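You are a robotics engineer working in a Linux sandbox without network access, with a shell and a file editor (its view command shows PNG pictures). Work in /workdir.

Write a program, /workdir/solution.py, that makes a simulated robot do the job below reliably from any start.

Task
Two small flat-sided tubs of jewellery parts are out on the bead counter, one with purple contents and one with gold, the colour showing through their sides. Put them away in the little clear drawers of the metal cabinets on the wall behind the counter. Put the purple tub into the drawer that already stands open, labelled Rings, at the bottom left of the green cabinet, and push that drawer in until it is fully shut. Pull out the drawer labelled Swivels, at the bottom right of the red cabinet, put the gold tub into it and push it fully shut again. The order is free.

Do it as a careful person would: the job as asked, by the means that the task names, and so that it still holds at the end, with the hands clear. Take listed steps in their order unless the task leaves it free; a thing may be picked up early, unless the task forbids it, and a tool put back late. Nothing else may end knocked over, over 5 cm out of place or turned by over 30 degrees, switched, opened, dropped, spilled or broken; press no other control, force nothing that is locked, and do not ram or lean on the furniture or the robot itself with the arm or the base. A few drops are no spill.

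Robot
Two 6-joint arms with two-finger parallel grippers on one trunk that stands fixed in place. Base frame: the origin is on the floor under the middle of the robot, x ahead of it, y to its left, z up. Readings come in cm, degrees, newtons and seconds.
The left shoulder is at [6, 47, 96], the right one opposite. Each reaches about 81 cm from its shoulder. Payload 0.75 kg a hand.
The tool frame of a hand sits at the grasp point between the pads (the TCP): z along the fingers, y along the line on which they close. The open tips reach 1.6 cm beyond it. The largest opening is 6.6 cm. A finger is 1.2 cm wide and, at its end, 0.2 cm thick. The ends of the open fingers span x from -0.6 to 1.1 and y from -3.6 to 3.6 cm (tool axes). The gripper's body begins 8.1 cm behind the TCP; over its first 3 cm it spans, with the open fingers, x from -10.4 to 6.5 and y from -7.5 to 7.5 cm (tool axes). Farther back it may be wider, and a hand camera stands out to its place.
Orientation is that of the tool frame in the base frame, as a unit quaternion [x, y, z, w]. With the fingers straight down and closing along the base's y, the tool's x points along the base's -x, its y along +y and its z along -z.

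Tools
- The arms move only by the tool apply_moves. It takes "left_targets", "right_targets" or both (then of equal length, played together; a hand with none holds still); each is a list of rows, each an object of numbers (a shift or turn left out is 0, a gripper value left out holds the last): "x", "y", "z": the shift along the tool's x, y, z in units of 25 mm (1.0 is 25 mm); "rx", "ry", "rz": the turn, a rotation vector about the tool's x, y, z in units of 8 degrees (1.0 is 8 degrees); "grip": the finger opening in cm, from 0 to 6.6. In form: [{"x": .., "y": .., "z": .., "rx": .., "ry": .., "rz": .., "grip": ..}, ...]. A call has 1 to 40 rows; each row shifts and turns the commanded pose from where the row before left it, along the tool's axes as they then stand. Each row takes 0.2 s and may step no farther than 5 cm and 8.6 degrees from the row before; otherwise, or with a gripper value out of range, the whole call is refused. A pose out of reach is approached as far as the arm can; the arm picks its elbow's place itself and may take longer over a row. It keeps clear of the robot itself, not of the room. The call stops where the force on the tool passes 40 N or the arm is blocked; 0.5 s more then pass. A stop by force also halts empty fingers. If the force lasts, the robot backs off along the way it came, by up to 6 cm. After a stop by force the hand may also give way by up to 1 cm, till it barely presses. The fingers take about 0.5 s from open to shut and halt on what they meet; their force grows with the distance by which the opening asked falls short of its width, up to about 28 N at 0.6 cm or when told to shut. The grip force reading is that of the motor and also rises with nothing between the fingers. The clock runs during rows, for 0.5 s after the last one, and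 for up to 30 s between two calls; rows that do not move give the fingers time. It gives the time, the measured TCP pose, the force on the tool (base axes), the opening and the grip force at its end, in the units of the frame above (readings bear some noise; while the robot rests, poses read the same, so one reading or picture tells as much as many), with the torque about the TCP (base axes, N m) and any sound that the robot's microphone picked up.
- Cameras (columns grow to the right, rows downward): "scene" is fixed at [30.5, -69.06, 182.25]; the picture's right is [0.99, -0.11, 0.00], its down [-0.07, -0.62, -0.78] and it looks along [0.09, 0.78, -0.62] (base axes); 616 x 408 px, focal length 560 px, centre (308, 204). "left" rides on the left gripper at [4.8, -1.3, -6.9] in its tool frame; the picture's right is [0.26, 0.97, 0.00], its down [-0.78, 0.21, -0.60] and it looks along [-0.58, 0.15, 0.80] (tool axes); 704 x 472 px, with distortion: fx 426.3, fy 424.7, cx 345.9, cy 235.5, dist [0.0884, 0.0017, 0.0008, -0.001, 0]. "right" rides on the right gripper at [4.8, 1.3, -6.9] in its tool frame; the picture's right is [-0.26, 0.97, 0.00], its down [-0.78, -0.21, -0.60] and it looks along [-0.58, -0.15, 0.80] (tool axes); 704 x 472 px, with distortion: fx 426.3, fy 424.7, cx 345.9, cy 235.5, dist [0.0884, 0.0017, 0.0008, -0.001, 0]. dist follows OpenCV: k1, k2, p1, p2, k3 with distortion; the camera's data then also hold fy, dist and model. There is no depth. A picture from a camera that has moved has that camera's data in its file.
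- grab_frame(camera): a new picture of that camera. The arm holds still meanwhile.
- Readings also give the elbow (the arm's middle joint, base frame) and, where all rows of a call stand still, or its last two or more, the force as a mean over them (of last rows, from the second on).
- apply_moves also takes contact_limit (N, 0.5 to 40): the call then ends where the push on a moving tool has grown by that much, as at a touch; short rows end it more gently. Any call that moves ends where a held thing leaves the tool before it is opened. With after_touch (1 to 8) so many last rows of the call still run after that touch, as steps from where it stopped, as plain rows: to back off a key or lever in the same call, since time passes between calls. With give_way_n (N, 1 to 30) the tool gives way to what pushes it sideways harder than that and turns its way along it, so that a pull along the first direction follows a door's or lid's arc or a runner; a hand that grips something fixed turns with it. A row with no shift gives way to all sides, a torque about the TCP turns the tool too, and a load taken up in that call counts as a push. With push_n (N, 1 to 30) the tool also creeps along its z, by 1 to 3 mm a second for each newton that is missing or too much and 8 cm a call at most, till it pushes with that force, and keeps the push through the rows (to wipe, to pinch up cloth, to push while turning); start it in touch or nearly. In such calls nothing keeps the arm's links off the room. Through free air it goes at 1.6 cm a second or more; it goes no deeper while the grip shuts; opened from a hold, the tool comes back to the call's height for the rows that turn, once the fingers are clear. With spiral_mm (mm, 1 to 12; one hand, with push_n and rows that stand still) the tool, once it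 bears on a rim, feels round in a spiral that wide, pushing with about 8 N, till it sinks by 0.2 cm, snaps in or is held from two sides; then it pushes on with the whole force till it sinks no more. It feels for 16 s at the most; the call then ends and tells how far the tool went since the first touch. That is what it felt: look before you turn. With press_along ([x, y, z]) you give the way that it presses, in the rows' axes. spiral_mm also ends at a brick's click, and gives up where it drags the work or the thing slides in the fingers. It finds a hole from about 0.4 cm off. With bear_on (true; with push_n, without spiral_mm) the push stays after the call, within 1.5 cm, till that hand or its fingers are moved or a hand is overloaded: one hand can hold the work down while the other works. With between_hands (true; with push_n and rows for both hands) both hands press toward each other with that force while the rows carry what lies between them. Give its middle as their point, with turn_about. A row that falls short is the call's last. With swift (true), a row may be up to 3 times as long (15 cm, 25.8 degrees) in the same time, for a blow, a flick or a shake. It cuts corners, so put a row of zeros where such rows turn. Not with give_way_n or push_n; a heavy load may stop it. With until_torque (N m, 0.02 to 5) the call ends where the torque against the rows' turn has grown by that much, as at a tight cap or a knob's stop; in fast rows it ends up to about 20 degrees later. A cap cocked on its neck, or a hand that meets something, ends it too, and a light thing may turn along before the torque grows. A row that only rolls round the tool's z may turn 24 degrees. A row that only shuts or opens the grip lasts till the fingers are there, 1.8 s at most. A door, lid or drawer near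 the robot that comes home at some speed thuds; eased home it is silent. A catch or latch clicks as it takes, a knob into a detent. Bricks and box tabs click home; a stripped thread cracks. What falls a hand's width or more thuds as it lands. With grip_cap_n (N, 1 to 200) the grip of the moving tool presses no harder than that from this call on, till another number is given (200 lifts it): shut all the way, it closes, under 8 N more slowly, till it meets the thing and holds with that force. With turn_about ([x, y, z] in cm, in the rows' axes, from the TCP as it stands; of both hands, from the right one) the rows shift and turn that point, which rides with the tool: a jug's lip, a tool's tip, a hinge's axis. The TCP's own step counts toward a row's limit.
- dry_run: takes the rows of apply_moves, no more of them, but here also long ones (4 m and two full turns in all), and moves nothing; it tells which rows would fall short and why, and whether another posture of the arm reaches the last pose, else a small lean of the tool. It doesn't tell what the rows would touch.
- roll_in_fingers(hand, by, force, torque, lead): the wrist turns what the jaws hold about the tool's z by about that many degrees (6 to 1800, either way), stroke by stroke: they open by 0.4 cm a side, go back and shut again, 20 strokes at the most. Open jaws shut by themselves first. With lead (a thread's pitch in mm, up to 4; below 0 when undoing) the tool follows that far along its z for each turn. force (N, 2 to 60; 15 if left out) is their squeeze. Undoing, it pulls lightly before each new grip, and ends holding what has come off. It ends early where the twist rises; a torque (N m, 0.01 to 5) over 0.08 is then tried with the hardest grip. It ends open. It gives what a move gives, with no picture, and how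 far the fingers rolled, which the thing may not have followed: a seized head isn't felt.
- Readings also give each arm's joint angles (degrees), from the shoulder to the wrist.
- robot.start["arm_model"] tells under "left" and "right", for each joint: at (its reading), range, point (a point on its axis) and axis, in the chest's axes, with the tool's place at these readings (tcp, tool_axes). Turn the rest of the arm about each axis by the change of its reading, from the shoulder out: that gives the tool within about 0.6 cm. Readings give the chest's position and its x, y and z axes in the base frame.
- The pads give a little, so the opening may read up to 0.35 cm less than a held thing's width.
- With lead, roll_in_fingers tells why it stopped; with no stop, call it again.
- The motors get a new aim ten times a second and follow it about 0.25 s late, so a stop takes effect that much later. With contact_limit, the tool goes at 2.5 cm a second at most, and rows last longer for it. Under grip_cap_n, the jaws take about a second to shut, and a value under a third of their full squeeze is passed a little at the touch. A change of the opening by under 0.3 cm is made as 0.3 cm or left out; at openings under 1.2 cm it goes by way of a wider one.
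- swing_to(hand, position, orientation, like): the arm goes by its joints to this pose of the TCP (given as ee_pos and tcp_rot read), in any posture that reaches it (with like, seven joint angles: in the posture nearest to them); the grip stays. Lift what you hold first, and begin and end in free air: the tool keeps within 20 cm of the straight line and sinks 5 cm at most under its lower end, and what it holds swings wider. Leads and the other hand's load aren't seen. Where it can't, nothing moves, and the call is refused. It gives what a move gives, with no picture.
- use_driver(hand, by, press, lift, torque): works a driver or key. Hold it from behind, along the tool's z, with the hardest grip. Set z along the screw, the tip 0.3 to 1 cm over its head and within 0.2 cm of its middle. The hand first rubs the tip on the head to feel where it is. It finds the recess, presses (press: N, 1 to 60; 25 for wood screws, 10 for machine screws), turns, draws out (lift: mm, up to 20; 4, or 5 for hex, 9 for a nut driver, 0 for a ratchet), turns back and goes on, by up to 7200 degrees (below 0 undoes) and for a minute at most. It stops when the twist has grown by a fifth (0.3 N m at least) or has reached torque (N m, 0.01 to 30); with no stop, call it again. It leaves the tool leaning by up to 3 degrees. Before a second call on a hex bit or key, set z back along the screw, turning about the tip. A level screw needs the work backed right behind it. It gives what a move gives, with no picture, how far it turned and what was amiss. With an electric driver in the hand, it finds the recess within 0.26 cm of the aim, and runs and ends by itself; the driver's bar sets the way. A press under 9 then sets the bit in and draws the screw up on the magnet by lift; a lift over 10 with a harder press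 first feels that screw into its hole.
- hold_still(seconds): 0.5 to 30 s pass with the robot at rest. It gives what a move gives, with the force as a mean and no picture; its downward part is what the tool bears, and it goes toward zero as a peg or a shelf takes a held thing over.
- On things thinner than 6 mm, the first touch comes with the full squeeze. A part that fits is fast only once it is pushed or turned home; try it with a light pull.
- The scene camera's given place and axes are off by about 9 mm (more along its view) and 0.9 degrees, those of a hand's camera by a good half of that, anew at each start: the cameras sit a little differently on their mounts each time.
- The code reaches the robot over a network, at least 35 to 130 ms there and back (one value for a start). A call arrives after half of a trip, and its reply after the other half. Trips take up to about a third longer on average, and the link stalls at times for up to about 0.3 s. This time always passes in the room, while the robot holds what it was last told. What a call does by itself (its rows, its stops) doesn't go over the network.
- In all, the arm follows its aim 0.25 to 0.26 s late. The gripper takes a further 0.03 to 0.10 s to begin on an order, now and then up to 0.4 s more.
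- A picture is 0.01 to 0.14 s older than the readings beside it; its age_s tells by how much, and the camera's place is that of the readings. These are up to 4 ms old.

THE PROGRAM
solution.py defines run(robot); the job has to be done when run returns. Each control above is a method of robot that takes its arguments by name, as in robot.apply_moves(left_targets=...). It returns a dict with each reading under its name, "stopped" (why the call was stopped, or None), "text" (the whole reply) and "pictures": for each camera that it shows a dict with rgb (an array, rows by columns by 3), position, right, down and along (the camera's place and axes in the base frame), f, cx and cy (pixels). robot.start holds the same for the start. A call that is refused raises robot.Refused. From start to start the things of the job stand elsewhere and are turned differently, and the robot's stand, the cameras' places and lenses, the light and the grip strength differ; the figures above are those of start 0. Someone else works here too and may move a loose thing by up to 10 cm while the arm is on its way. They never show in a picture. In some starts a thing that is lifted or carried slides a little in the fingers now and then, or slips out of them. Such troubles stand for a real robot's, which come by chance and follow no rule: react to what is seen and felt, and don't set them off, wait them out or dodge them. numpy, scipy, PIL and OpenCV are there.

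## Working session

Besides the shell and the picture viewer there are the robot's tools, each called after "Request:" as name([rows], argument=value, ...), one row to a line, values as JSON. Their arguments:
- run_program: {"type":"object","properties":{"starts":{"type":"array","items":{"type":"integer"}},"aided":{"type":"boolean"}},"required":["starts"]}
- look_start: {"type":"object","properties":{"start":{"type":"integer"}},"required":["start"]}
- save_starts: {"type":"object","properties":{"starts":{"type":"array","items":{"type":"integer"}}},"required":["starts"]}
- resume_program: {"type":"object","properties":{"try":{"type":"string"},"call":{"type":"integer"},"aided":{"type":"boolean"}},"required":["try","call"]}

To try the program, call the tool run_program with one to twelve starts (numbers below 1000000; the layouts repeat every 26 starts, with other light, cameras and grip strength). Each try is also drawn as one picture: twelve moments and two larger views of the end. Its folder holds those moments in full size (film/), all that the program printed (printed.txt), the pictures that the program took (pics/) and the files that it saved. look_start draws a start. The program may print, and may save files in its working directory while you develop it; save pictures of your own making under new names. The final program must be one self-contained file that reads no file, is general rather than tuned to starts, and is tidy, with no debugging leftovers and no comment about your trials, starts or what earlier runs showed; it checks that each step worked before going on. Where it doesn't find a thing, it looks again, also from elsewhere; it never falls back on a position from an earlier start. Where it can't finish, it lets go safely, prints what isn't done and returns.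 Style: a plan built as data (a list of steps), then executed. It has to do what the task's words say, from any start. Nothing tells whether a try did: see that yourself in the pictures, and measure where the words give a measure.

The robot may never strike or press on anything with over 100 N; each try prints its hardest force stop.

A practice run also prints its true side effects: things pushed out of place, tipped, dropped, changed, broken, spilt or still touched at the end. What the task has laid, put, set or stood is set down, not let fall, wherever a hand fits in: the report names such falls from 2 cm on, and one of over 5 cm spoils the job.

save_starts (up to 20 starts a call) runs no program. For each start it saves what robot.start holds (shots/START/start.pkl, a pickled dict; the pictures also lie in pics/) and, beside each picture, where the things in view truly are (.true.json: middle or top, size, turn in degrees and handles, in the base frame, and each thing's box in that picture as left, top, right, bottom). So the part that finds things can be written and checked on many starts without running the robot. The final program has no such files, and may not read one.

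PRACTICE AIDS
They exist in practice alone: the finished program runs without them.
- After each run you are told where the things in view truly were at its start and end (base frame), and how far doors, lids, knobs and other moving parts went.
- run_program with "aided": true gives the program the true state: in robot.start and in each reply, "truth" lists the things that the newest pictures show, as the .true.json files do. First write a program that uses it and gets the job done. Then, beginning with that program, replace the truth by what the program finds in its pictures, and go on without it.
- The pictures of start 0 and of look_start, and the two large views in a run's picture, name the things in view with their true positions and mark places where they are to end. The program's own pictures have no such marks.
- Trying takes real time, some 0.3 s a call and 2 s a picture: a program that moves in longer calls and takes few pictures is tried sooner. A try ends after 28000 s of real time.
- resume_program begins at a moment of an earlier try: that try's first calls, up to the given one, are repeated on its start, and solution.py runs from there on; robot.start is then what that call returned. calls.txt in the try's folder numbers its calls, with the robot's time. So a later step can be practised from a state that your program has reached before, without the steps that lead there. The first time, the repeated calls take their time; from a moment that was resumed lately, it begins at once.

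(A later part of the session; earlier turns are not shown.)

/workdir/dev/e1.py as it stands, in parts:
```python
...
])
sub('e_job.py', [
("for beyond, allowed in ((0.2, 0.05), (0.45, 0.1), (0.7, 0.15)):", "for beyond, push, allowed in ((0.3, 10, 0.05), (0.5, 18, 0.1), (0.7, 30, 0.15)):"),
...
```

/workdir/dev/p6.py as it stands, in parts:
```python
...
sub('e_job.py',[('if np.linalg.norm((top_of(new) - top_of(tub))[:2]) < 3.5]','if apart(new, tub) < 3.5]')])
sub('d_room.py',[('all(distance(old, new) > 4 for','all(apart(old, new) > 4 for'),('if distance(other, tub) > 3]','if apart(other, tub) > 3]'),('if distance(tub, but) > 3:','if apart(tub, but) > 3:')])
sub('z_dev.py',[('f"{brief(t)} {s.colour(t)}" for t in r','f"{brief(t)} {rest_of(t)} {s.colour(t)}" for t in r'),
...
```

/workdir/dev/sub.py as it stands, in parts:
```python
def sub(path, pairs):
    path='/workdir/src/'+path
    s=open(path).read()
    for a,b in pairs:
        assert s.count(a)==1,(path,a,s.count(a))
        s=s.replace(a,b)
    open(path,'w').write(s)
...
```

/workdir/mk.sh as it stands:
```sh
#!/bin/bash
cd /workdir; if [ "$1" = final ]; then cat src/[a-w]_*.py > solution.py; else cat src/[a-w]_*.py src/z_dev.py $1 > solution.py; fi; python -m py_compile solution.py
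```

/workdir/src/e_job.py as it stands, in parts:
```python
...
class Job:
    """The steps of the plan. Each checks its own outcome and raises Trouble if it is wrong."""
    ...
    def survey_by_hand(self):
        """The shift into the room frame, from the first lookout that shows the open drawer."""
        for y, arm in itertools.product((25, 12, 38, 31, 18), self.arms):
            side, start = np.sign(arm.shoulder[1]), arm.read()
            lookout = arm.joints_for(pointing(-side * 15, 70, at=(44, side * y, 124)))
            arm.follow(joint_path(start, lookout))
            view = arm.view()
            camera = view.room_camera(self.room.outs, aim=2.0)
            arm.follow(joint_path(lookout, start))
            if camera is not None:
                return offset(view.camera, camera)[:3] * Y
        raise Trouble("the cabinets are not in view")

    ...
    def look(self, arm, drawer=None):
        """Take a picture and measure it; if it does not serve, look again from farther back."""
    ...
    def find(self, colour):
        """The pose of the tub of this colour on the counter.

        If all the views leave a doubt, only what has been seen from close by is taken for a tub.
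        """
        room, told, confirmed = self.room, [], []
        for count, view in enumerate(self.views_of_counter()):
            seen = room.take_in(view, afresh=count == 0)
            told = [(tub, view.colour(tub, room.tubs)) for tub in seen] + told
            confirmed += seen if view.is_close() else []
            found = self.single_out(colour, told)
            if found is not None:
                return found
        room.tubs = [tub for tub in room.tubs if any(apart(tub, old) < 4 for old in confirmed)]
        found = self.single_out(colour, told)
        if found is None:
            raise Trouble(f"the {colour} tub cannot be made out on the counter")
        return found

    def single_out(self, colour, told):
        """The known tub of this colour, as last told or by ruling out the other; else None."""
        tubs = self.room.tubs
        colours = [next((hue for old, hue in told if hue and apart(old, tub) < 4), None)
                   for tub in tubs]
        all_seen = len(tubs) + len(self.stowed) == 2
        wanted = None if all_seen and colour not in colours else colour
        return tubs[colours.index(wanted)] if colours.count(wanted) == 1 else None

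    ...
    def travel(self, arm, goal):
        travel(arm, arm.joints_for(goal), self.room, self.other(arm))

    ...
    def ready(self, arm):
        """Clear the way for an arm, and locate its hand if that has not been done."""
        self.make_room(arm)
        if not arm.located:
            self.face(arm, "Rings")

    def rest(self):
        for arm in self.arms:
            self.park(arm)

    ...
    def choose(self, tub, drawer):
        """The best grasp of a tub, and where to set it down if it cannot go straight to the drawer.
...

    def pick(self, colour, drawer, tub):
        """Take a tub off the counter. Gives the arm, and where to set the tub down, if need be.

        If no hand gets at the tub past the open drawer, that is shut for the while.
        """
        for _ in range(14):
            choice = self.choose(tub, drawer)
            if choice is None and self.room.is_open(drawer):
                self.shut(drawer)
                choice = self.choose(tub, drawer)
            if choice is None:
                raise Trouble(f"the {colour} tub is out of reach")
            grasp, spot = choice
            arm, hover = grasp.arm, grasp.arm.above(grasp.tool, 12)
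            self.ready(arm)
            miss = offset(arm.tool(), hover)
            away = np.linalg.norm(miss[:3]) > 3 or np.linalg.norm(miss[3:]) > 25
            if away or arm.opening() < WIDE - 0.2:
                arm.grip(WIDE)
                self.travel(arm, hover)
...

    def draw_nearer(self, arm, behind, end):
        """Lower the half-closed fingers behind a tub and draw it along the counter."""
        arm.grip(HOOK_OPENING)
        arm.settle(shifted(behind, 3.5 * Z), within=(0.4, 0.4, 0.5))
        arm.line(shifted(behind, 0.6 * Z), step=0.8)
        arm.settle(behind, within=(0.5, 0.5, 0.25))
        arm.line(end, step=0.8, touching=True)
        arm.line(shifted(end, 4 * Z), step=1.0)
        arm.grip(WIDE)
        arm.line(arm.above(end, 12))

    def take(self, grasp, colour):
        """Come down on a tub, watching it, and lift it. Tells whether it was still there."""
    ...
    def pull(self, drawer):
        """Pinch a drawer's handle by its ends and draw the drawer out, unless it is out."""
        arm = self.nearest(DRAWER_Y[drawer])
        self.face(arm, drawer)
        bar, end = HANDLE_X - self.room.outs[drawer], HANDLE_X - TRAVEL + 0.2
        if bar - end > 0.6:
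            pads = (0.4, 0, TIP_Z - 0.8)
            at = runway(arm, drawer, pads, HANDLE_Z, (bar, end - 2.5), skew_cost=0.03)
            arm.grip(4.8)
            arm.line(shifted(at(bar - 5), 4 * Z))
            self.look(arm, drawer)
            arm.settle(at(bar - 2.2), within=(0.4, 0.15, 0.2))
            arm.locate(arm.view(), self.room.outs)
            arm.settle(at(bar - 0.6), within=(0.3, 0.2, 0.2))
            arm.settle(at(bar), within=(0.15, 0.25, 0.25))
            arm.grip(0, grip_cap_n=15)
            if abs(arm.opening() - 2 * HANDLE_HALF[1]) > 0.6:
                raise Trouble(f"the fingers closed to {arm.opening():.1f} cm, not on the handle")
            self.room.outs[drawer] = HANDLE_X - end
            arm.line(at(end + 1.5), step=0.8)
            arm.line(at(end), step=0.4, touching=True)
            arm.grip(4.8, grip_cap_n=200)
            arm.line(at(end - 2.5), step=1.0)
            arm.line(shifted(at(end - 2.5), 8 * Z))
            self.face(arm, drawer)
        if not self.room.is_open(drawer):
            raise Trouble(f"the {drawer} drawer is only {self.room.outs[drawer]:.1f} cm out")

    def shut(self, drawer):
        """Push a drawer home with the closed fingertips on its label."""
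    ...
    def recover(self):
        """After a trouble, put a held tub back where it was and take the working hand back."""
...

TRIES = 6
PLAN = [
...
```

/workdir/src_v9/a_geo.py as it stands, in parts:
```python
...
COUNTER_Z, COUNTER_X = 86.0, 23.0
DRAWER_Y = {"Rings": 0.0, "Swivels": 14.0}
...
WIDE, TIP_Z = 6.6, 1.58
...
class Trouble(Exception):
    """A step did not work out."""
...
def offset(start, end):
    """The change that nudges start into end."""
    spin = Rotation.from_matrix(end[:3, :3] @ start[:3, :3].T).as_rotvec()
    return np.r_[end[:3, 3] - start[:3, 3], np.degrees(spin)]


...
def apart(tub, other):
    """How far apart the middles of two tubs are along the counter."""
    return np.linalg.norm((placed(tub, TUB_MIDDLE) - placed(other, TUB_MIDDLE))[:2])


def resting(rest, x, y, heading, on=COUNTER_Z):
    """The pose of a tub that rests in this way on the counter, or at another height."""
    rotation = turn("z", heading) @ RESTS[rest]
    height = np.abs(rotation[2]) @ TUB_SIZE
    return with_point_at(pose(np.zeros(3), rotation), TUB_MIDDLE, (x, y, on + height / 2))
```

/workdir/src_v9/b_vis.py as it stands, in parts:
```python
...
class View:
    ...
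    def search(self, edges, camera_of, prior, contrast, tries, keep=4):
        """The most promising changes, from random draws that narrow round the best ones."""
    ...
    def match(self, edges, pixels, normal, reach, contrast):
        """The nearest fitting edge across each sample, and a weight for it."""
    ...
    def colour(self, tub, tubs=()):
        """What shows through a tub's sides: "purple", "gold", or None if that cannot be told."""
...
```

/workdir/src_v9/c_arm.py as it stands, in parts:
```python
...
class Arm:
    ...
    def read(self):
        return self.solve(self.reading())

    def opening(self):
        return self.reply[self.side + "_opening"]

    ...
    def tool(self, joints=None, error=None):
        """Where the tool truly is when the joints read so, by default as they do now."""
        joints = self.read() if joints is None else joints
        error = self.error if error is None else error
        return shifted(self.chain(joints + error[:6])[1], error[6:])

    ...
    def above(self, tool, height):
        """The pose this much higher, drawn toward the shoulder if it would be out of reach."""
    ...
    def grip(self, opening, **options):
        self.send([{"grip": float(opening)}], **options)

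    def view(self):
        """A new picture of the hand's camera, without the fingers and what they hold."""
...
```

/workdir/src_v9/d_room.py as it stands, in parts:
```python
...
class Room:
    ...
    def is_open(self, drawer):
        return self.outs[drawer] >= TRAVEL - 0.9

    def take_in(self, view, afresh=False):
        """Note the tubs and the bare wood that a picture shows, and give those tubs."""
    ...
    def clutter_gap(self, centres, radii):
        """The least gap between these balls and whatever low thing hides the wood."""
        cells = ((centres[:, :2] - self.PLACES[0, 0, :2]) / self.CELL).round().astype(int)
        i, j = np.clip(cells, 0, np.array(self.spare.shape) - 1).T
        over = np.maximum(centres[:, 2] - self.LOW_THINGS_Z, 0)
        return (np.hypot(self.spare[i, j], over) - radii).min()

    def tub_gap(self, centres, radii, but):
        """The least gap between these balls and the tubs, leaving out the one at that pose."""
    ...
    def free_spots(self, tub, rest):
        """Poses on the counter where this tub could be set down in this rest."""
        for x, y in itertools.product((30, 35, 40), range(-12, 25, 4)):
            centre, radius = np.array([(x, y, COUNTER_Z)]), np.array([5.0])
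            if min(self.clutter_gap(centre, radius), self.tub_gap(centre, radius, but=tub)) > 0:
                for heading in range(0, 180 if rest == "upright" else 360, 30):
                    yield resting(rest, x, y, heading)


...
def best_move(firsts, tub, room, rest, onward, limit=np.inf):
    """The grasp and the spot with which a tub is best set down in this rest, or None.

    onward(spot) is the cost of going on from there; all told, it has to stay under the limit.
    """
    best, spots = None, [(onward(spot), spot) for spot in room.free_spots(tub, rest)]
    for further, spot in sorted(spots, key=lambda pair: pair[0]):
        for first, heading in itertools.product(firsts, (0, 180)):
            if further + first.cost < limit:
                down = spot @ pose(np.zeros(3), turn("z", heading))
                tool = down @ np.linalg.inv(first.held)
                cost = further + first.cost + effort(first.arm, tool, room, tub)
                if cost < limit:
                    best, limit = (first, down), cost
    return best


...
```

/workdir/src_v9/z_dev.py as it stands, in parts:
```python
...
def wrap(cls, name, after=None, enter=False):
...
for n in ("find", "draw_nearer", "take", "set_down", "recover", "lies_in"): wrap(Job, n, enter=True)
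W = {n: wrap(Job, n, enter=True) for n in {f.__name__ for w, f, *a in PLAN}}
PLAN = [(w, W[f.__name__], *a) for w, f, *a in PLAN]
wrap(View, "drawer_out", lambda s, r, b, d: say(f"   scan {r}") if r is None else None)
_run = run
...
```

View /workdir/dev/tmp_a.png

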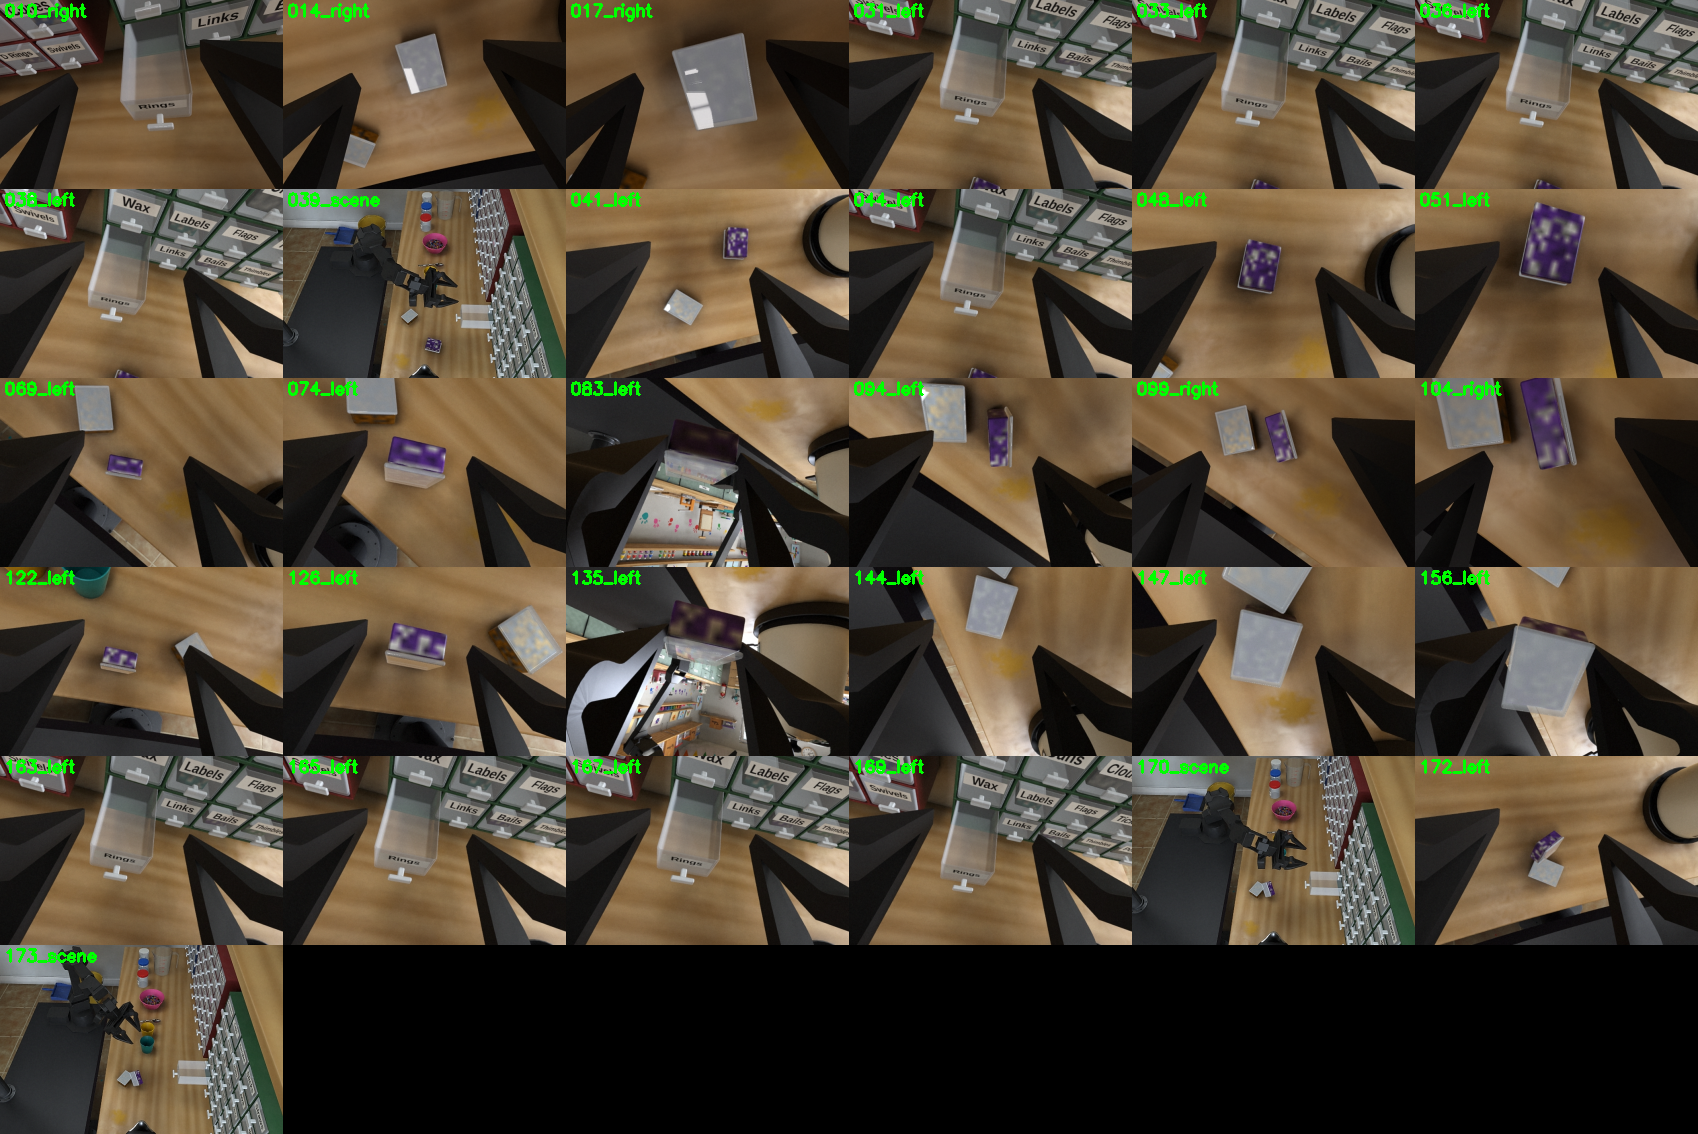

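```bash
cd /workdir/dev; python - <<'E'
from sub import *
src=open('/workdir/src/e_job.py').read()
old_pick=src[src.index('    def pick(self'):src.index('    def draw_nearer(')]
new_pick='''    def approach(self, tub, drawer):
        """Bring a hand over a tub, choosing anew after each look. Gives None if it is not there.

        If no hand gets at the tub past the open drawer, that is shut for the while.
        """
        for _ in range(6):
            choice = self.choose(tub, drawer)
            if choice is None and self.room.is_open(drawer):
                self.shut(drawer)
                choice = self.choose(tub, drawer)
            if choice is None:
                raise Trouble("the tub is out of reach")
            arm = choice[0].arm
            self.ready(arm)
            hover = arm.above(choice[0].tool, 12)
            miss = offset(arm.tool(), hover)
            away = np.linalg.norm(miss[:3]) > 3 or np.linalg.norm(miss[3:]) > 25
            if not away and arm.opening() > WIDE - 0.2:
                return choice
            arm.grip(WIDE)
            self.travel(arm, hover)
            near = [new for new in self.room.take_in(arm.view()) if apart(new, tub) < 3.5]
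            if not near:
                return None
            tub = near[0]
        return None

    def pick(self, colour, drawer, tub):
        """Take a tub off the counter. Gives the arm, and where to set the tub down, if need be."""
        for again in range(4):
            choice = self.approach(self.find(colour) if again else tub, drawer)
            if choice is None:
                continue
            grasp, spot = choice
            if grasp.held is None:
                self.draw_nearer(grasp.arm, grasp.tool, spot)
            elif self.take(grasp, colour):
                return grasp.arm, spot
        raise Trouble(f"the {colour} tub could not be taken")

'''
old_end=src[src.index('TRIES = 6'):]
new_end='''# The plan is a list of steps for each drawer. Where one list gets stuck, the other is done first
# and it is taken up again afterwards, since the other tub may be what is in the way.
PLAN = [
    [("put the purple tub into the Rings drawer", Job.stow, "purple", "Rings"),
     ("shut the Rings drawer", Job.shut, "Rings")],
    [("pull out the Swivels drawer", Job.pull, "Swivels"),
     ("put the gold tub into the Swivels drawer", Job.stow, "gold", "Swivels"),
     ("shut the Swivels drawer", Job.shut, "Swivels")],
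]
FIRST, LAST = ("find the cabinets", Job.survey), ("take the hands clear", Job.rest)
TRIES, ROUNDS = 3, 3


def carry_out(job, words, step, *arguments):
    """Run one step of the plan, trying again after a trouble. Tells whether it is done."""
    for _ in range(TRIES):
        try:
            step(job, *arguments)
            return True
        except Exception as trouble:
            print(f"Trying to {words}: {trouble}.")
        for _ in range(2):
            try:
                job.recover()
                break
            except Exception as trouble:
                print(f"Letting go and backing off: {trouble}.")
    return False


def run(robot):
    job, to_do = Job(robot), [list(steps) for steps in PLAN]
    if carry_out(job, *FIRST):
        for steps in to_do * ROUNDS:
            while steps and carry_out(job, *steps[0]):
                steps.pop(0)
    if not carry_out(job, *LAST):
        to_do.append([LAST])
    if any(to_do):
        print("Not done:", "; ".join(words for steps in to_do for words, *_ in steps) + ".")
    else:
        print("Both tubs are put away and both drawers are shut.")
'''
sub('e_job.py',[(old_pick,new_pick),(old_end,new_end),
('''        If all the views leave a doubt, only what has been seen from close by is taken for a tub.
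        """''','''        While a tub is missing, a colour is not believed from afar: it may be that of the missing
        one. If all the views leave a doubt, only what was seen from close by is taken for a tub.
        """'''),
('''            if found is not None:
                return found
        room.tubs''','''            if found is not None and (self.all_seen() or any(found is tub for tub in confirmed)):
                return found
        room.tubs'''),
('''    def single_out(self''','''    def all_seen(self):
        return len(self.room.tubs) + len(self.stowed) == 2

    def single_out(self'''),
('''        all_seen = len(tubs) + len(self.stowed) == 2
        wanted = None if all_seen and colour not in colours else colour
''','''        wanted = None if self.all_seen() and colour not in colours else colour
'''),
('''        """Pinch a drawer's handle by its ends and draw the drawer out, unless it is out."""
''','''        """Pinch a drawer's handle by its ends and draw the drawer out, unless it is out.

        The other drawer is shut first, as it would be in the hand's way.
        """
        for other in DRAWER_Y:
            if other != drawer and self.room.is_open(other):
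                self.shut(other)
'''),
])
sub('d_room.py',[
('''        """Poses on the counter where this tub could be set down in this rest."""
        for x, y in itertools.product((30, 35, 40), range(-12, 25, 4)):
            centre, radius = np.array([(x, y, COUNTER_Z)]), np.array([5.0])
            if min(self.clutter_gap(centre, radius), self.tub_gap(centre, radius, but=tub)) > 0:
                for heading in range(0, 180 if rest == "upright" else 360, 30):
                    yield resting(rest, x, y, heading)
''','''        """Poses where this tub could be set down in this rest, each with a cost of crowding."""
        for x, y in itertools.product((30, 35, 40), range(-12, 25, 4)):
            centre = np.array([(x, y, COUNTER_Z)])
            gap = min(self.clutter_gap(centre, 5.0), self.tub_gap(centre, 5.0, but=tub))
            if gap > 0:
                for heading in range(0, 180 if rest == "upright" else 360, 30):
                    yield 0.06 * max(0, 5 - gap), resting(rest, x, y, heading)
'''),
('''    best, spots = None, [(onward(spot), spot) for spot in room.free_spots(tub, rest)]
''','''    best = None
    spots = [(crowding + onward(spot), spot) for crowding, spot in room.free_spots(tub, rest)]
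''')])
sub('z_dev.py',[('''W = {n: wrap(Job, n, enter=True) for n in {f.__name__ for w, f, *a in PLAN}}
PLAN = [(w, W[f.__name__], *a) for w, f, *a in PLAN]
''','''W = {n: wrap(Job, n, enter=True) for n in {f.__name__ for steps in PLAN for w, f, *a in steps}}
PLAN = [[(w, W[f.__name__], *a) for w, f, *a in steps] for steps in PLAN]
''')])
E
cd ..; ./mk.sh; python - <<'E'
import glob,os
for d,names in (('064_start260009',('156','163','170')),('064_start260000',('029','037'))):
    fs=sorted(os.path.basename(f) for f in glob.glob(f'/workdir/runs/{d}/pics/*.png') if not os.path.basename(f).startswith('000'))
    fs.sort(key=lambda f:int(f.split('_')[0]))
    calls=[l.split() for l in open(f'/workdir/runs/{d}/calls.txt') if 'grab_frame' in l]
    print(len(fs),len(calls),[(f,c[:2]) for f,c in zip(fs,calls) if f.split('_')[0] in names])
E
cat dev/plan_all.py
```

```text
439 439 [('156_left.png', ['130', '289.9']), ('163_left.png', ['136', '298.6']), ('170_scene.png', ['143', '311.0'])]
53 53 [('029_left.png', ['23', '72.2']), ('037_scene.png', ['30', '84.8'])]
import sys, json, glob, pickle, importlib, numpy as np
sys.path.insert(0,'/workdir/dev')
S=importlib.import_module(sys.argv[1])
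np.set_printoptions(precision=2, suppress=True)
class R: start=pickle.load(open(sorted(glob.glob('/workdir/shots/*/start.pkl'))[0],'rb'))
arm=S.Arm(R,'right')
for dy in (-26,-20,-14,-10,-7,-4,-2,0,2,4,6):
    arm.error[7]=-dy
    row=[]
    for style in S.STOWING_STYLES:
        held=S.hold(style)
        tool,cost=S.best_placing(arm,held,'Rings',11.4)
        if tool is None: row.append(' '*24); continue
        tub=tool@held; c=S.placed(tub,S.TUB_CORNERS)
        row.append('%.1f y%.2f g%.2f s%2.0f h%2.0f'%(cost,np.abs(c[:,1]).max(),c[:,2].min()-98.8,S.slant(tub),abs(np.degrees(np.arctan2(tub[0,1],tub[1,1])))%90)+' ')
    print('%4d'%dy,'|'.join(row[:6]))
```

Request:
resume_program(try="064_start260000", call=29)

```text
start 260000: the program ran to its end; ended at 417 s after 163 calls; force stops 0; side effects: none; picture: runs/065_start260000/film.png
truly, at the start (base frame, cm): rings tub middle [39.1, 5.9, 87.4], turned 98.0 degrees; rings compartment top [59.6, 12.2, 98.8], turned -90.0 degrees; rings drawer middle [61.4, 12.2, 100.4], slid to 11.5 (shut 0.0, open 11.5); swivels drawer middle [72.9, 26.2, 100.4], slid to 0.0 (shut 0.0, open 11.5); swivels tub middle [31.3, 21.9, 87.4], turned -159.0 degrees; kettle lid middle [41.1, -18.5, 107.5], turned to -0.0 degrees (shut 0.0, open 82.0); kettle middle [41.0, -21.3, 97.4], turned -90.0 degrees; portion cup middle [36.0, 37.8, 89.3], turned 0.0 degrees; portion cup middle [36.0, 46.8, 89.3], turned 0.0 degrees; bugles tub middle [70.1, 26.2, 120.1], turned -92.0 degrees; drops tub middle [70.1, 34.4, 120.1], turned -92.0 degrees; numbers tub middle [70.1, 26.2, 126.7], turned -87.0 degrees; kettle base middle [41.0, -18.2, 87.1], turned -90.0 degrees; tabs tub middle [70.1, 26.2, 113.5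], turned -89.0 degrees; axles tub middle [70.1, 26.2, 133.3], turned -91.0 degrees; wheels tub middle [70.1, 34.4, 133.3], turned -89.0 degrees
truly, at the end (base frame, cm): rings tub middle [70.2, 12.5, 100.3], turned 89.0 degrees; rings drawer middle [72.9, 12.2, 100.4], slid to -0.0 (shut 0.0, open 11.5); swivels drawer middle [72.9, 26.2, 100.4], slid to -0.0 (shut 0.0, open 11.5); swivels tub middle [71.0, 26.3, 100.3], turned 89.0 degrees; swivels compartment top [71.1, 26.2, 98.8], turned -90.0 degrees; portion cup middle [36.0, 46.8, 89.3], turned 0.0 degrees; kettle lid middle [41.1, -18.5, 107.5], turned to -0.0 degrees (shut 0.0, open 82.0); portion cup middle [36.0, 37.8, 89.3], turned 0.0 degrees; sequin spoon middle [36.0, 56.8, 86.7], turned 0.0 degrees; kettle middle [41.0, -21.3, 97.4], turned -90.0 degrees; hinges tub middle [70.1, 50.8, 133.3], turned -89.0 degrees; drops tub middle [70.1, 34.4, 120.1], turned -92.0 degrees; knobs tub middle [70.1, 42.6, 133.3], turned -92.0 degrees; sequin bowl middle [38.0, 70.8, 88.8], turned 0.0 degrees; tubes drawer middle [72.9, 50.8, 120.2], slid to -0.0 (shut 0.0, open 11.5); discs drawer middle [72.9, 42.6, 120.2], slid to 0.0 (shut 0.0, open 11.5)
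truly, parts that move: rings drawer slides from 0 (shut) to 115 (open) mm: 115 at the start, -0 to 115 on the way, -0 at the end; swivels drawer slides from 0 (shut) to 115 (open) mm: 0 at the start, 0 to 115 on the way, -0 at the end; kettle lid turns from 0 (shut) to 82 (open) degrees: -0 at the start, -0 to -0 on the way, -0 at the end; snow drawer slides from 0 (shut) to 115 (open) mm: -0 at the start, -0 to -0 on the way, -0 at the end; suns drawer slides from 0 (shut) to 115 (open) mm: 0 at the start, 0 to 0 on the way, 0 at the end; wax drawer slides from 0 (shut) to 115 (open) mm: 0 at the start, 0 to 0 on the way, 0 at the end; crowns drawer slides from 0 (shut) to 115 (open) mm: 0 at the start, 0 to 0 on the way, 0 at the end; labels drawer slides from 0 (shut) to 115 (open) mm: 0 at the start, 0 to 0 on the way, 0 at the end
Both tubs are put away and both drawers are shut.
```

Request:
resume_program(try="064_start260009", call=142)

```text
start 260009: the program ran to its end; ended at 677 s after 167 calls; force stops 0; side effects: none; picture: runs/066_start260009/film.png
truly, at the start (base frame, cm): rings tub middle [41.2, -3.5, 87.4], turned -92.0 degrees; rings compartment top [59.6, 2.2, 98.8], turned -90.0 degrees; rings drawer middle [61.4, 2.2, 100.4], slid to 11.5 (shut 0.0, open 11.5); swivels drawer middle [72.9, 16.2, 100.4], slid to 0.0 (shut 0.0, open 11.5); swivels tub middle [32.9, 10.1, 87.4], turned 137.0 degrees; kettle lid middle [41.1, -28.5, 107.5], turned to -0.0 degrees (shut 0.0, open 82.0); kettle middle [41.0, -31.3, 97.4], turned -90.0 degrees; portion cup middle [41.8, 34.0, 89.3], turned 0.0 degrees; sequin spoon middle [41.8, 44.0, 86.7], turned 0.0 degrees; sequin bowl middle [43.8, 58.0, 88.8], turned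 0.0 degrees; kettle base middle [41.0, -28.2, 87.1], turned -90.0 degrees; portion cup middle [41.8, 25.0, 89.3], turned 0.0 degrees; spare jar cap middle [38.0, 76.0, 94.1], turned -90.0 degrees; spare jar middle [38.0, 76.0, 90.2], turned -90.0 degrees; lockets drawer middle [72.9, 49.0, 113.6], slid to 0.0 (shut 0.0, open 11.5); cubes drawer middle [72.9, 49.0, 120.2], slid to 0.0 (shut 0.0, open 11.5)
truly, at the end (base frame, cm): rings tub middle [71.5, 1.8, 100.3], turned 85.0 degrees; rings drawer middle [72.9, 2.2, 100.4], slid to -0.0 (shut 0.0, open 11.5); swivels drawer middle [72.9, 16.2, 100.4], slid to -0.0 (shut 0.0, open 11.5); swivels tub middle [70.9, 16.1, 100.3], turned 91.0 degrees; swivels compartment top [71.1, 16.2, 98.8], turned -90.0 degrees; kettle lid middle [41.1, -28.5, 107.5], turned to -0.0 degrees (shut 0.0, open 82.0); kettle middle [41.0, -31.3, 97.4], turned -90.0 degrees; kettle switch middle [31.3, -33.7, 89.8], turned to 0.0 degrees (shut 0.0, open 14.0); portion cup middle [41.8, 34.0, 89.3], turned 0.0 degrees; sequin bowl middle [43.8, 58.0, 88.8], turned 0.0 degrees; sequin spoon middle [41.8, 44.0, 86.7], turned 0.0 degrees; kettle base middle [41.0, -28.2, 87.1], turned -90.0 degrees; spare jar cap middle [38.0, 76.0, 94.1], turned -90.0 degrees; cubes drawer middle [72.9, 49.0, 120.2], slid to 0.0 (shut 0.0, open 11.5); portion cup middle [41.8, 25.0, 89.3], turned 0.0 degrees; tacks drawer middle [72.9, 49.0, 126.8], slid to 0.0 (shut 0.0, open 11.5)
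truly, parts that move: rings drawer slides from 0 (shut) to 115 (open) mm: 115 at the start, -0 to 115 on the way, -0 at the end; swivels drawer slides from 0 (shut) to 115 (open) mm: 0 at the start, 0 to 115 on the way, -0 at the end; kettle lid turns from 0 (shut) to 82 (open) degrees: -0 at the start, -0 to -0 on the way, -0 at the end; lockets drawer slides from 0 (shut) to 115 (open) mm: 0 at the start, 0 to 0 on the way, 0 at the end; cubes drawer slides from 0 (shut) to 115 (open) mm: 0 at the start, 0 to 0 on the way, 0 at the end; snow drawer slides from 0 (shut) to 115 (open) mm: -0 at the start, -0 to -0 on the way, -0 at the end; wax drawer slides from 0 (shut) to 115 (open) mm: 0 at the start, 0 to 0 on the way, 0 at the end; suns drawer slides from 0 (shut) to 115 (open) mm: 0 at the start, 0 to 0 on the way, 0 at the end
Trying to put the purple tub into the Rings drawer: the tub slipped out of the fingers.
Both tubs are put away and both drawers are shut.
```

```bash
cd /workdir; for d in 065_start260000 066_start260009; do echo == $d; grep -E "tubs|choose|STOP|> |!|heard|tipped|DRAWN" runs/$d/dev.txt | cut -c1-150 | head -60; done
```

```text
== 065_start260000
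 > stow purple Rings
  > find purple
   #0 scene tubs [31.25  9.76 88.54] h110 s0 upright purple
   #2 left tubs [31.46  9.73 88.61] h110 s0 upright None [34.78  3.72 85.69] h101 s180 upside down purple
   #3 scene tubs [31.26  9.63 88.66] h110 s0 upright purple
   #4 left tubs [34.77  3.83 86.17] h-78 s180 upside down purple
   #5 scene tubs [31.25  9.78 88.5 ] h111 s0 upright purple
   #6 left tubs [31.61  9.84 89.  ] h109 s0 upright gold
  > pull Rings
  choose right style (38, -0.8) h102 cost 0.12 STAGE on end[36.15 -3.34 89.15] h147 s90
  #9 right tubs [34.58  4.05 86.09] h-77 s180 upside down purple
  choose right style (38, -0.8) h103 cost 0.26 STAGE on end[31.15 -3.34 89.15] h147 s90
  > take purple
   #10 tipped 0.66 at [34.51  4.11 85.96] h-77 s180 change [-0.07  0.06 -0.13  0.    0.   -0.09]
   grip 0 -> 4.58 33.0N moved [ 0.04  0.05 -0.04]
   DRAWN [34.37  3.95 89.95] h-77 s179 -> None strain 0.45 0.03s
  > set_down right
  choose left style (50, -0.8) h-150 cost 0.16 STAGE upright[35.   -4.   88.65] h60 s0
  #11 left tubs [31.4   9.55 88.53] h109 s0 upright gold [31.55 -3.55 89.23] h135 s90 on end purple
  choose left style (50, -0.8) h-152 cost 0.02 STAGE upright[ 30.   -12.    88.65] h30 s0
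  > take purple
   #12 tipped 0.64 at [31.59 -3.48 89.19] h135 s90 change [ 0.04  0.07 -0.04  0.   -0.    0.39]
   grip 0 -> 4.58 33.2N moved [ 0.   -0.   -0.03]
   DRAWN [31.57 -3.55 93.27] h-12 s90 -> [6. 3. 0.] strain 0.00 0.02s
  > set_down left
  choose left style (5, 1.0) h-150 cost 1.82 
  #14 left tubs [ 29.69 -12.5   88.42] h30 s0 upright None
  choose left style (5, 1.0) h-150 cost 1.79 
  > take purple
   grip 0 -> 4.58 32.7N moved [-0.07  0.03 -0.14]
   DRAWN [ 30.06 -12.36  92.81] h29 s1 -> [6. 3. 0.] strain 0.00 0.02s
  grip 5.2 -> 5.18 0.0N moved [-0.    0.01  0.05]
  > lies_in left Rings
 > shut Rings
  grip 0 -> 0.0 25.7N moved [ 0.01  0.04 -0.38]
 > pull Swivels
  grip 4.8 -> 4.8 0.2N moved [-0.04  0.09 -0.04]
  grip 0 -> 2.98 12.7N moved [0.17 0.08 0.08]
  grip 4.8 -> 4.78 0.1N moved [-0.18 -0.18  0.28]
 > stow gold Swivels
  > find gold
   #27 scene tubs [31.28  9.61 88.65] h110 s0 upright gold
  > pull Swivels
  choose left style (5, 1.0) h110 cost 1.85 
  #29 left tubs [31.05  9.94 88.51] h110 s0 upright gold
  choose left style (5, 1.0) h110 cost 1.79 
  > take gold
   grip 0 -> 4.58 32.9N moved [-0.09 -0.06 -0.08]
   DRAWN [31.01 10.19 92.49] h110 s0 -> [6. 0. 0.] strain 0.00 0.01s
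  grip 5.2 -> 4.94 0.0N moved [ 0.03 -0.03 -0.01]
  > lies_in left Swivels
 > shut Swivels
  grip 0 -> 0.0 26.1N moved [-0.01  0.06 -0.3 ]
== 066_start260009
 > stow purple Rings
  > find purple
   #0 scene tubs [32.53  4.66 88.58] h56 s0 upright gold
   #2 left tubs [32.6   5.09 88.86] h56 s0 upright None [37.02  3.41 88.28] h-62 s90 on its side purple
  > pull Rings
  choose left style (32, -0.8) h-62 cost 0.27 STAGE on end[40.   -6.67 89.15] h90 s90
  #4 left tubs [32.46  4.98 88.57] h55 s0 upright None
  > find purple
   #5 scene tubs [32.53  4.66 88.58] h56 s0 upright gold
   #6 left tubs [32.53  5.18 88.77] h56 s0 upright None
   #7 scene tubs [32.53  4.66 88.58] h56 s0 upright gold
   #9 right tubs [32.3   5.32 88.88] h56 s0 upright gold
   #10 scene tubs
   #11 left tubs
   #12 scene tubs [32.54  4.66 88.58] h56 s0 upright gold
   #13 left tubs [32.51  5.04 88.8 ] h56 s0 upright None [37.53  2.58 89.2 ] h135 s90 on end purple
  choose left style (50, -0.8) h39 cost 0.08 STAGE upright[30.   20.   88.65] h-90 s0
  #14 left tubs [32.64  5.   88.68] h55 s0 upright None
  > find purple
   #15 scene tubs
   #16 left tubs [32.52  5.17 88.77] h55 s0 upright None
   #17 scene tubs [32.52  4.66 88.58] h56 s0 upright gold
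   #18 right tubs [32.29  5.28 88.92] h56 s0 upright gold
   #19 scene tubs
   #20 left tubs
   #21 scene tubs [32.54  4.66 88.58] h56 s0 upright gold
   #22 left tubs [32.45  5.07 88.77] h56 s0 upright purple
  choose left style (5, 1.0) h56 cost 3.01 
  #23 left tubs [32.52  5.27 88.64] h55 s0 upright gold
  choose left style (5, 1.0) h55 cost 2.95 
  > take purple
   grip 0 -> 4.58 32.8N moved [-0.04  0.02 -0.12]
   DRAWN [32.61  5.2  92.65] h55 s0 -> [3. 0. 0.] strain 0.00 0.01s
   STOP stopped in row 1 (left hand): the held thing left the tool; the commanded pose is now the measured one [-2.9, 5.1, -1.9] [3.9, 0.0, 8.6]
   !  the tub slipped out of the fingers
  !  the tub slipped out of the fingers
 > recover
 > stow purple Rings
  > pull Rings
  #26 tipped 0.00 at [ 53.35   1.45 101.91] h135 s90 change [-1.47  1.45 -0.04  0.    0.   -0.31]
  #26 tipped 0.00 at [ 56.21  -1.34 101.97] h135 s90 change [-0.02 -1.34  0.02  0.    0.   -0.44]
  #26 tipped 0.00 at [ 57.61   1.44 101.96] h135 s90 change [-0.01  1.44  0.01  0.    0.    0.28]
  #26 tipped 0.00 at [ 59.61   1.44 102.  ] h135 s90 change [0.59 1.44 0.05 0.   0.   0.5 ]
  > lies_in left Rings
  > find purple
   #29 scene tubs [32.71  4.67 88.62] h55 s0 upright gold [42.42  6.51 88.82] h107 s0 upright purple
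  > pull Rings
  choose left style (10, 1.0) h107 cost 3.08 
  #31 left tubs [42.41  7.03 88.73] h106 s0 upright None [32.71  5.17 88.76] h54 s0 upright gold
  choose left style (5, 1.0) h106 cost 2.95 
  > take purple
   grip 0 -> 4.58 32.3N moved [-0.04  0.02 -0.09]
   DRAWN [42.37  7.   92.61] h106 s0 -> None strain 0.00 0.01s
  grip 5.2 -> 5.17 0.0N moved [ 0.02 -0.02 -0.08]
  > lies_in left Rings
 > shut Rings
  grip 0 -> 0.0 23.1N moved [-0.03  0.04 -0.04]
 > pull Swivels
  grip 4.8 -> 4.8 0.0N moved [-0.13  0.2  -0.05]
  grip 0 -> 2.97 12.7N moved [0.13 0.17 0.02]
```

```bash
cd /workdir; cat > dev/hovercol.py <<'E'
import glob,re,collections,numpy as np
C=collections.Counter()
for f in sorted(glob.glob('/workdir/runs/*/dev.txt')):
    run=int(f.split('/')[3][:3])
    if run<20: continue
    L=open(f).read().splitlines()
    for i,l in enumerate(L):
        m=re.match(r'\s*> take (\w+)',l)
        if not m: continue
        pos=next((re.search(r'at \[([^\]]+)\]',x) for x in L[i+1:i+4] if ' lid ' in x or 'tipped' in x),None)
        if not pos: continue
        p=np.array(pos[1].split(),float)
        for x in L[i-1::-1]:
            if '> ' in x: break
            if re.search(r'(left|right) tubs',x):
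                for q,c in re.findall(r'\[([^\]]+)\] h\S+ s\d+ (?:upright|on end|on its side|upside down) (\w+)',x):
                    if np.linalg.norm(np.array(q.split(),float)[:2]-p[:2])<2.5:
                        k='none' if c=='None' else 'same' if c==m[1] else 'OTHER'
                        C[k]+=1
                        if k=='OTHER': print(f,x.strip()[:140])
print(C)
E
python dev/hovercol.py
```

```text
/workdir/runs/060_start23/dev.txt #11 left tubs [37.81  4.76 88.58] h94 s0 upright purple [37.45 10.32 88.57] h4 s0 upright gold
/workdir/runs/066_start260009/dev.txt #23 left tubs [32.52  5.27 88.64] h55 s0 upright gold
/workdir/runs/066_start260009/dev.txt #18 right tubs [32.29  5.28 88.92] h56 s0 upright gold
Counter({'none': 76, 'same': 72, 'OTHER': 3})
```

```bash
cd /workdir/dev; python - <<'E'
from sub import *
sub('e_job.py',[
('''        """The known tub of this colour, as last told or by ruling out the other; else None."""
        tubs = self.room.tubs
        colours = [next((hue for old, hue in told if hue and apart(old, tub) < 4), None)
                   for tub in tubs]
''','''        """The known tub of this colour, as the views agree or by ruling out the other, or None."""
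        tubs = self.room.tubs
        verdicts = [{hue for old, hue in told if hue and apart(old, tub) < 4} for tub in tubs]
        colours = [hues.pop() if len(hues) == 1 else None for hues in verdicts]
'''),
('''            told = [(tub, view.colour(tub, room.tubs)) for tub in seen] + told
''','''            told += [(tub, view.colour(tub, room.tubs)) for tub in seen]
'''),
('''    def approach(self, tub, drawer):''','''    def approach(self, colour, drawer, tub):'''),
('''self.approach(self.find(colour) if again else tub, drawer)''','''self.approach(colour, drawer, self.find(colour) if again else tub)'''),
('''raise Trouble("the tub is out of reach")''','''raise Trouble(f"the {colour} tub is out of reach")'''),
('''            near = [new for new in self.room.take_in(arm.view()) if apart(new, tub) < 3.5]
            if not near:
                return None
''','''            view = arm.view()
            near = [new for new in self.room.take_in(view) if apart(new, tub) < 3.5]
            if not near or view.colour(near[0], self.room.tubs) not in (colour, None):
                return None
'''),
])
E
cd ..; ./mk.sh; awk 'length>100{print FILENAME": "FNR}' src/[a-e]*.py
```

```text
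(no output)
```

Request:
resume_program(try="064_start260009", call=142)

```text
start 260009: the program ran to its end; ended at 1426 s after 448 calls; force stops 5, the hardest at 40 N; side effects: none; picture: runs/067_start260009/film.png
truly, at the start (base frame, cm): rings tub middle [41.2, -3.5, 87.4], turned -92.0 degrees; rings compartment top [59.6, 2.2, 98.8], turned -90.0 degrees; rings drawer middle [61.4, 2.2, 100.4], slid to 11.5 (shut 0.0, open 11.5); swivels drawer middle [72.9, 16.2, 100.4], slid to 0.0 (shut 0.0, open 11.5); swivels tub middle [32.9, 10.1, 87.4], turned 137.0 degrees; kettle lid middle [41.1, -28.5, 107.5], turned to -0.0 degrees (shut 0.0, open 82.0); kettle middle [41.0, -31.3, 97.4], turned -90.0 degrees; portion cup middle [41.8, 34.0, 89.3], turned 0.0 degrees; sequin spoon middle [41.8, 44.0, 86.7], turned 0.0 degrees; sequin bowl middle [43.8, 58.0, 88.8], turned 0.0 degrees; kettle base middle [41.0, -28.2, 87.1], turned -90.0 degrees; portion cup middle [41.8, 25.0, 89.3], turned 0.0 degrees; spare jar cap middle [38.0, 76.0, 94.1], turned -90.0 degrees; spare jar middle [38.0, 76.0, 90.2], turned -90.0 degrees; lockets drawer middle [72.9, 49.0, 113.6], slid to 0.0 (shut 0.0, open 11.5); cubes drawer middle [72.9, 49.0, 120.2], slid to 0.0 (shut 0.0, open 11.5)
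truly, at the end (base frame, cm): rings tub middle [71.2, 1.7, 100.3], turned -96.0 degrees; rings drawer middle [72.9, 2.2, 100.4], slid to -0.0 (shut 0.0, open 11.5); swivels drawer middle [72.9, 16.2, 100.4], slid to -0.0 (shut 0.0, open 11.5); swivels tub middle [71.3, 16.3, 100.3], turned -90.0 degrees; swivels compartment top [71.1, 16.2, 98.8], turned -90.0 degrees; kettle lid middle [41.1, -28.5, 107.5], turned to -0.0 degrees (shut 0.0, open 82.0); kettle middle [41.0, -31.3, 97.4], turned -90.0 degrees; kettle switch middle [31.3, -33.7, 89.8], turned to 0.0 degrees (shut 0.0, open 14.0); portion cup middle [41.8, 34.0, 89.3], turned 0.0 degrees; sequin bowl middle [43.8, 58.0, 88.8], turned 0.0 degrees; sequin spoon middle [41.8, 44.0, 86.7], turned 0.0 degrees; spare jar cap middle [38.0, 76.0, 94.1], turned -90.0 degrees; portion cup middle [41.8, 25.0, 89.3], turned 0.0 degrees; kettle base middle [41.0, -28.2, 87.1], turned -90.0 degrees; cubes drawer middle [72.9, 49.0, 120.2], slid to 0.0 (shut 0.0, open 11.5); berries tub middle [70.1, -30.6, 120.1], turned -87.0 degrees
truly, parts that move: rings drawer slides from 0 (shut) to 115 (open) mm: 115 at the start, -0 to 115 on the way, -0 at the end; swivels drawer slides from 0 (shut) to 115 (open) mm: 0 at the start, 0 to 114.2 on the way, -0 at the end; kettle lid turns from 0 (shut) to 82 (open) degrees: -0 at the start, -0 to -0 on the way, -0 at the end; lockets drawer slides from 0 (shut) to 115 (open) mm: 0 at the start, 0 to 0 on the way, 0 at the end; cubes drawer slides from 0 (shut) to 115 (open) mm: 0 at the start, 0 to 0 on the way, 0 at the end; crowns drawer slides from 0 (shut) to 115 (open) mm: 0 at the start, 0 to 0 on the way, 0 at the end; snow drawer slides from 0 (shut) to 115 (open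) mm: -0 at the start, -0 to -0 on the way, -0 at the end; fish drawer slides from 0 (shut) to 115 (open) mm: 0 at the start, 0 to 0 on the way, 0 at the end
Trying to put the purple tub into the Rings drawer: the purple tub could not be taken.
Trying to put the purple tub into the Rings drawer: the purple tub could not be taken.
Trying to put the purple tub into the Rings drawer: the purple tub could not be taken.
Trying to put the purple tub into the Rings drawer: the left arm stopped in row 1 (left hand): the force on the tool passed its limit at 40 N (the readings are from after the stop); the commanded pose is now the measured one.
Both tubs are put away and both drawers are shut.
```

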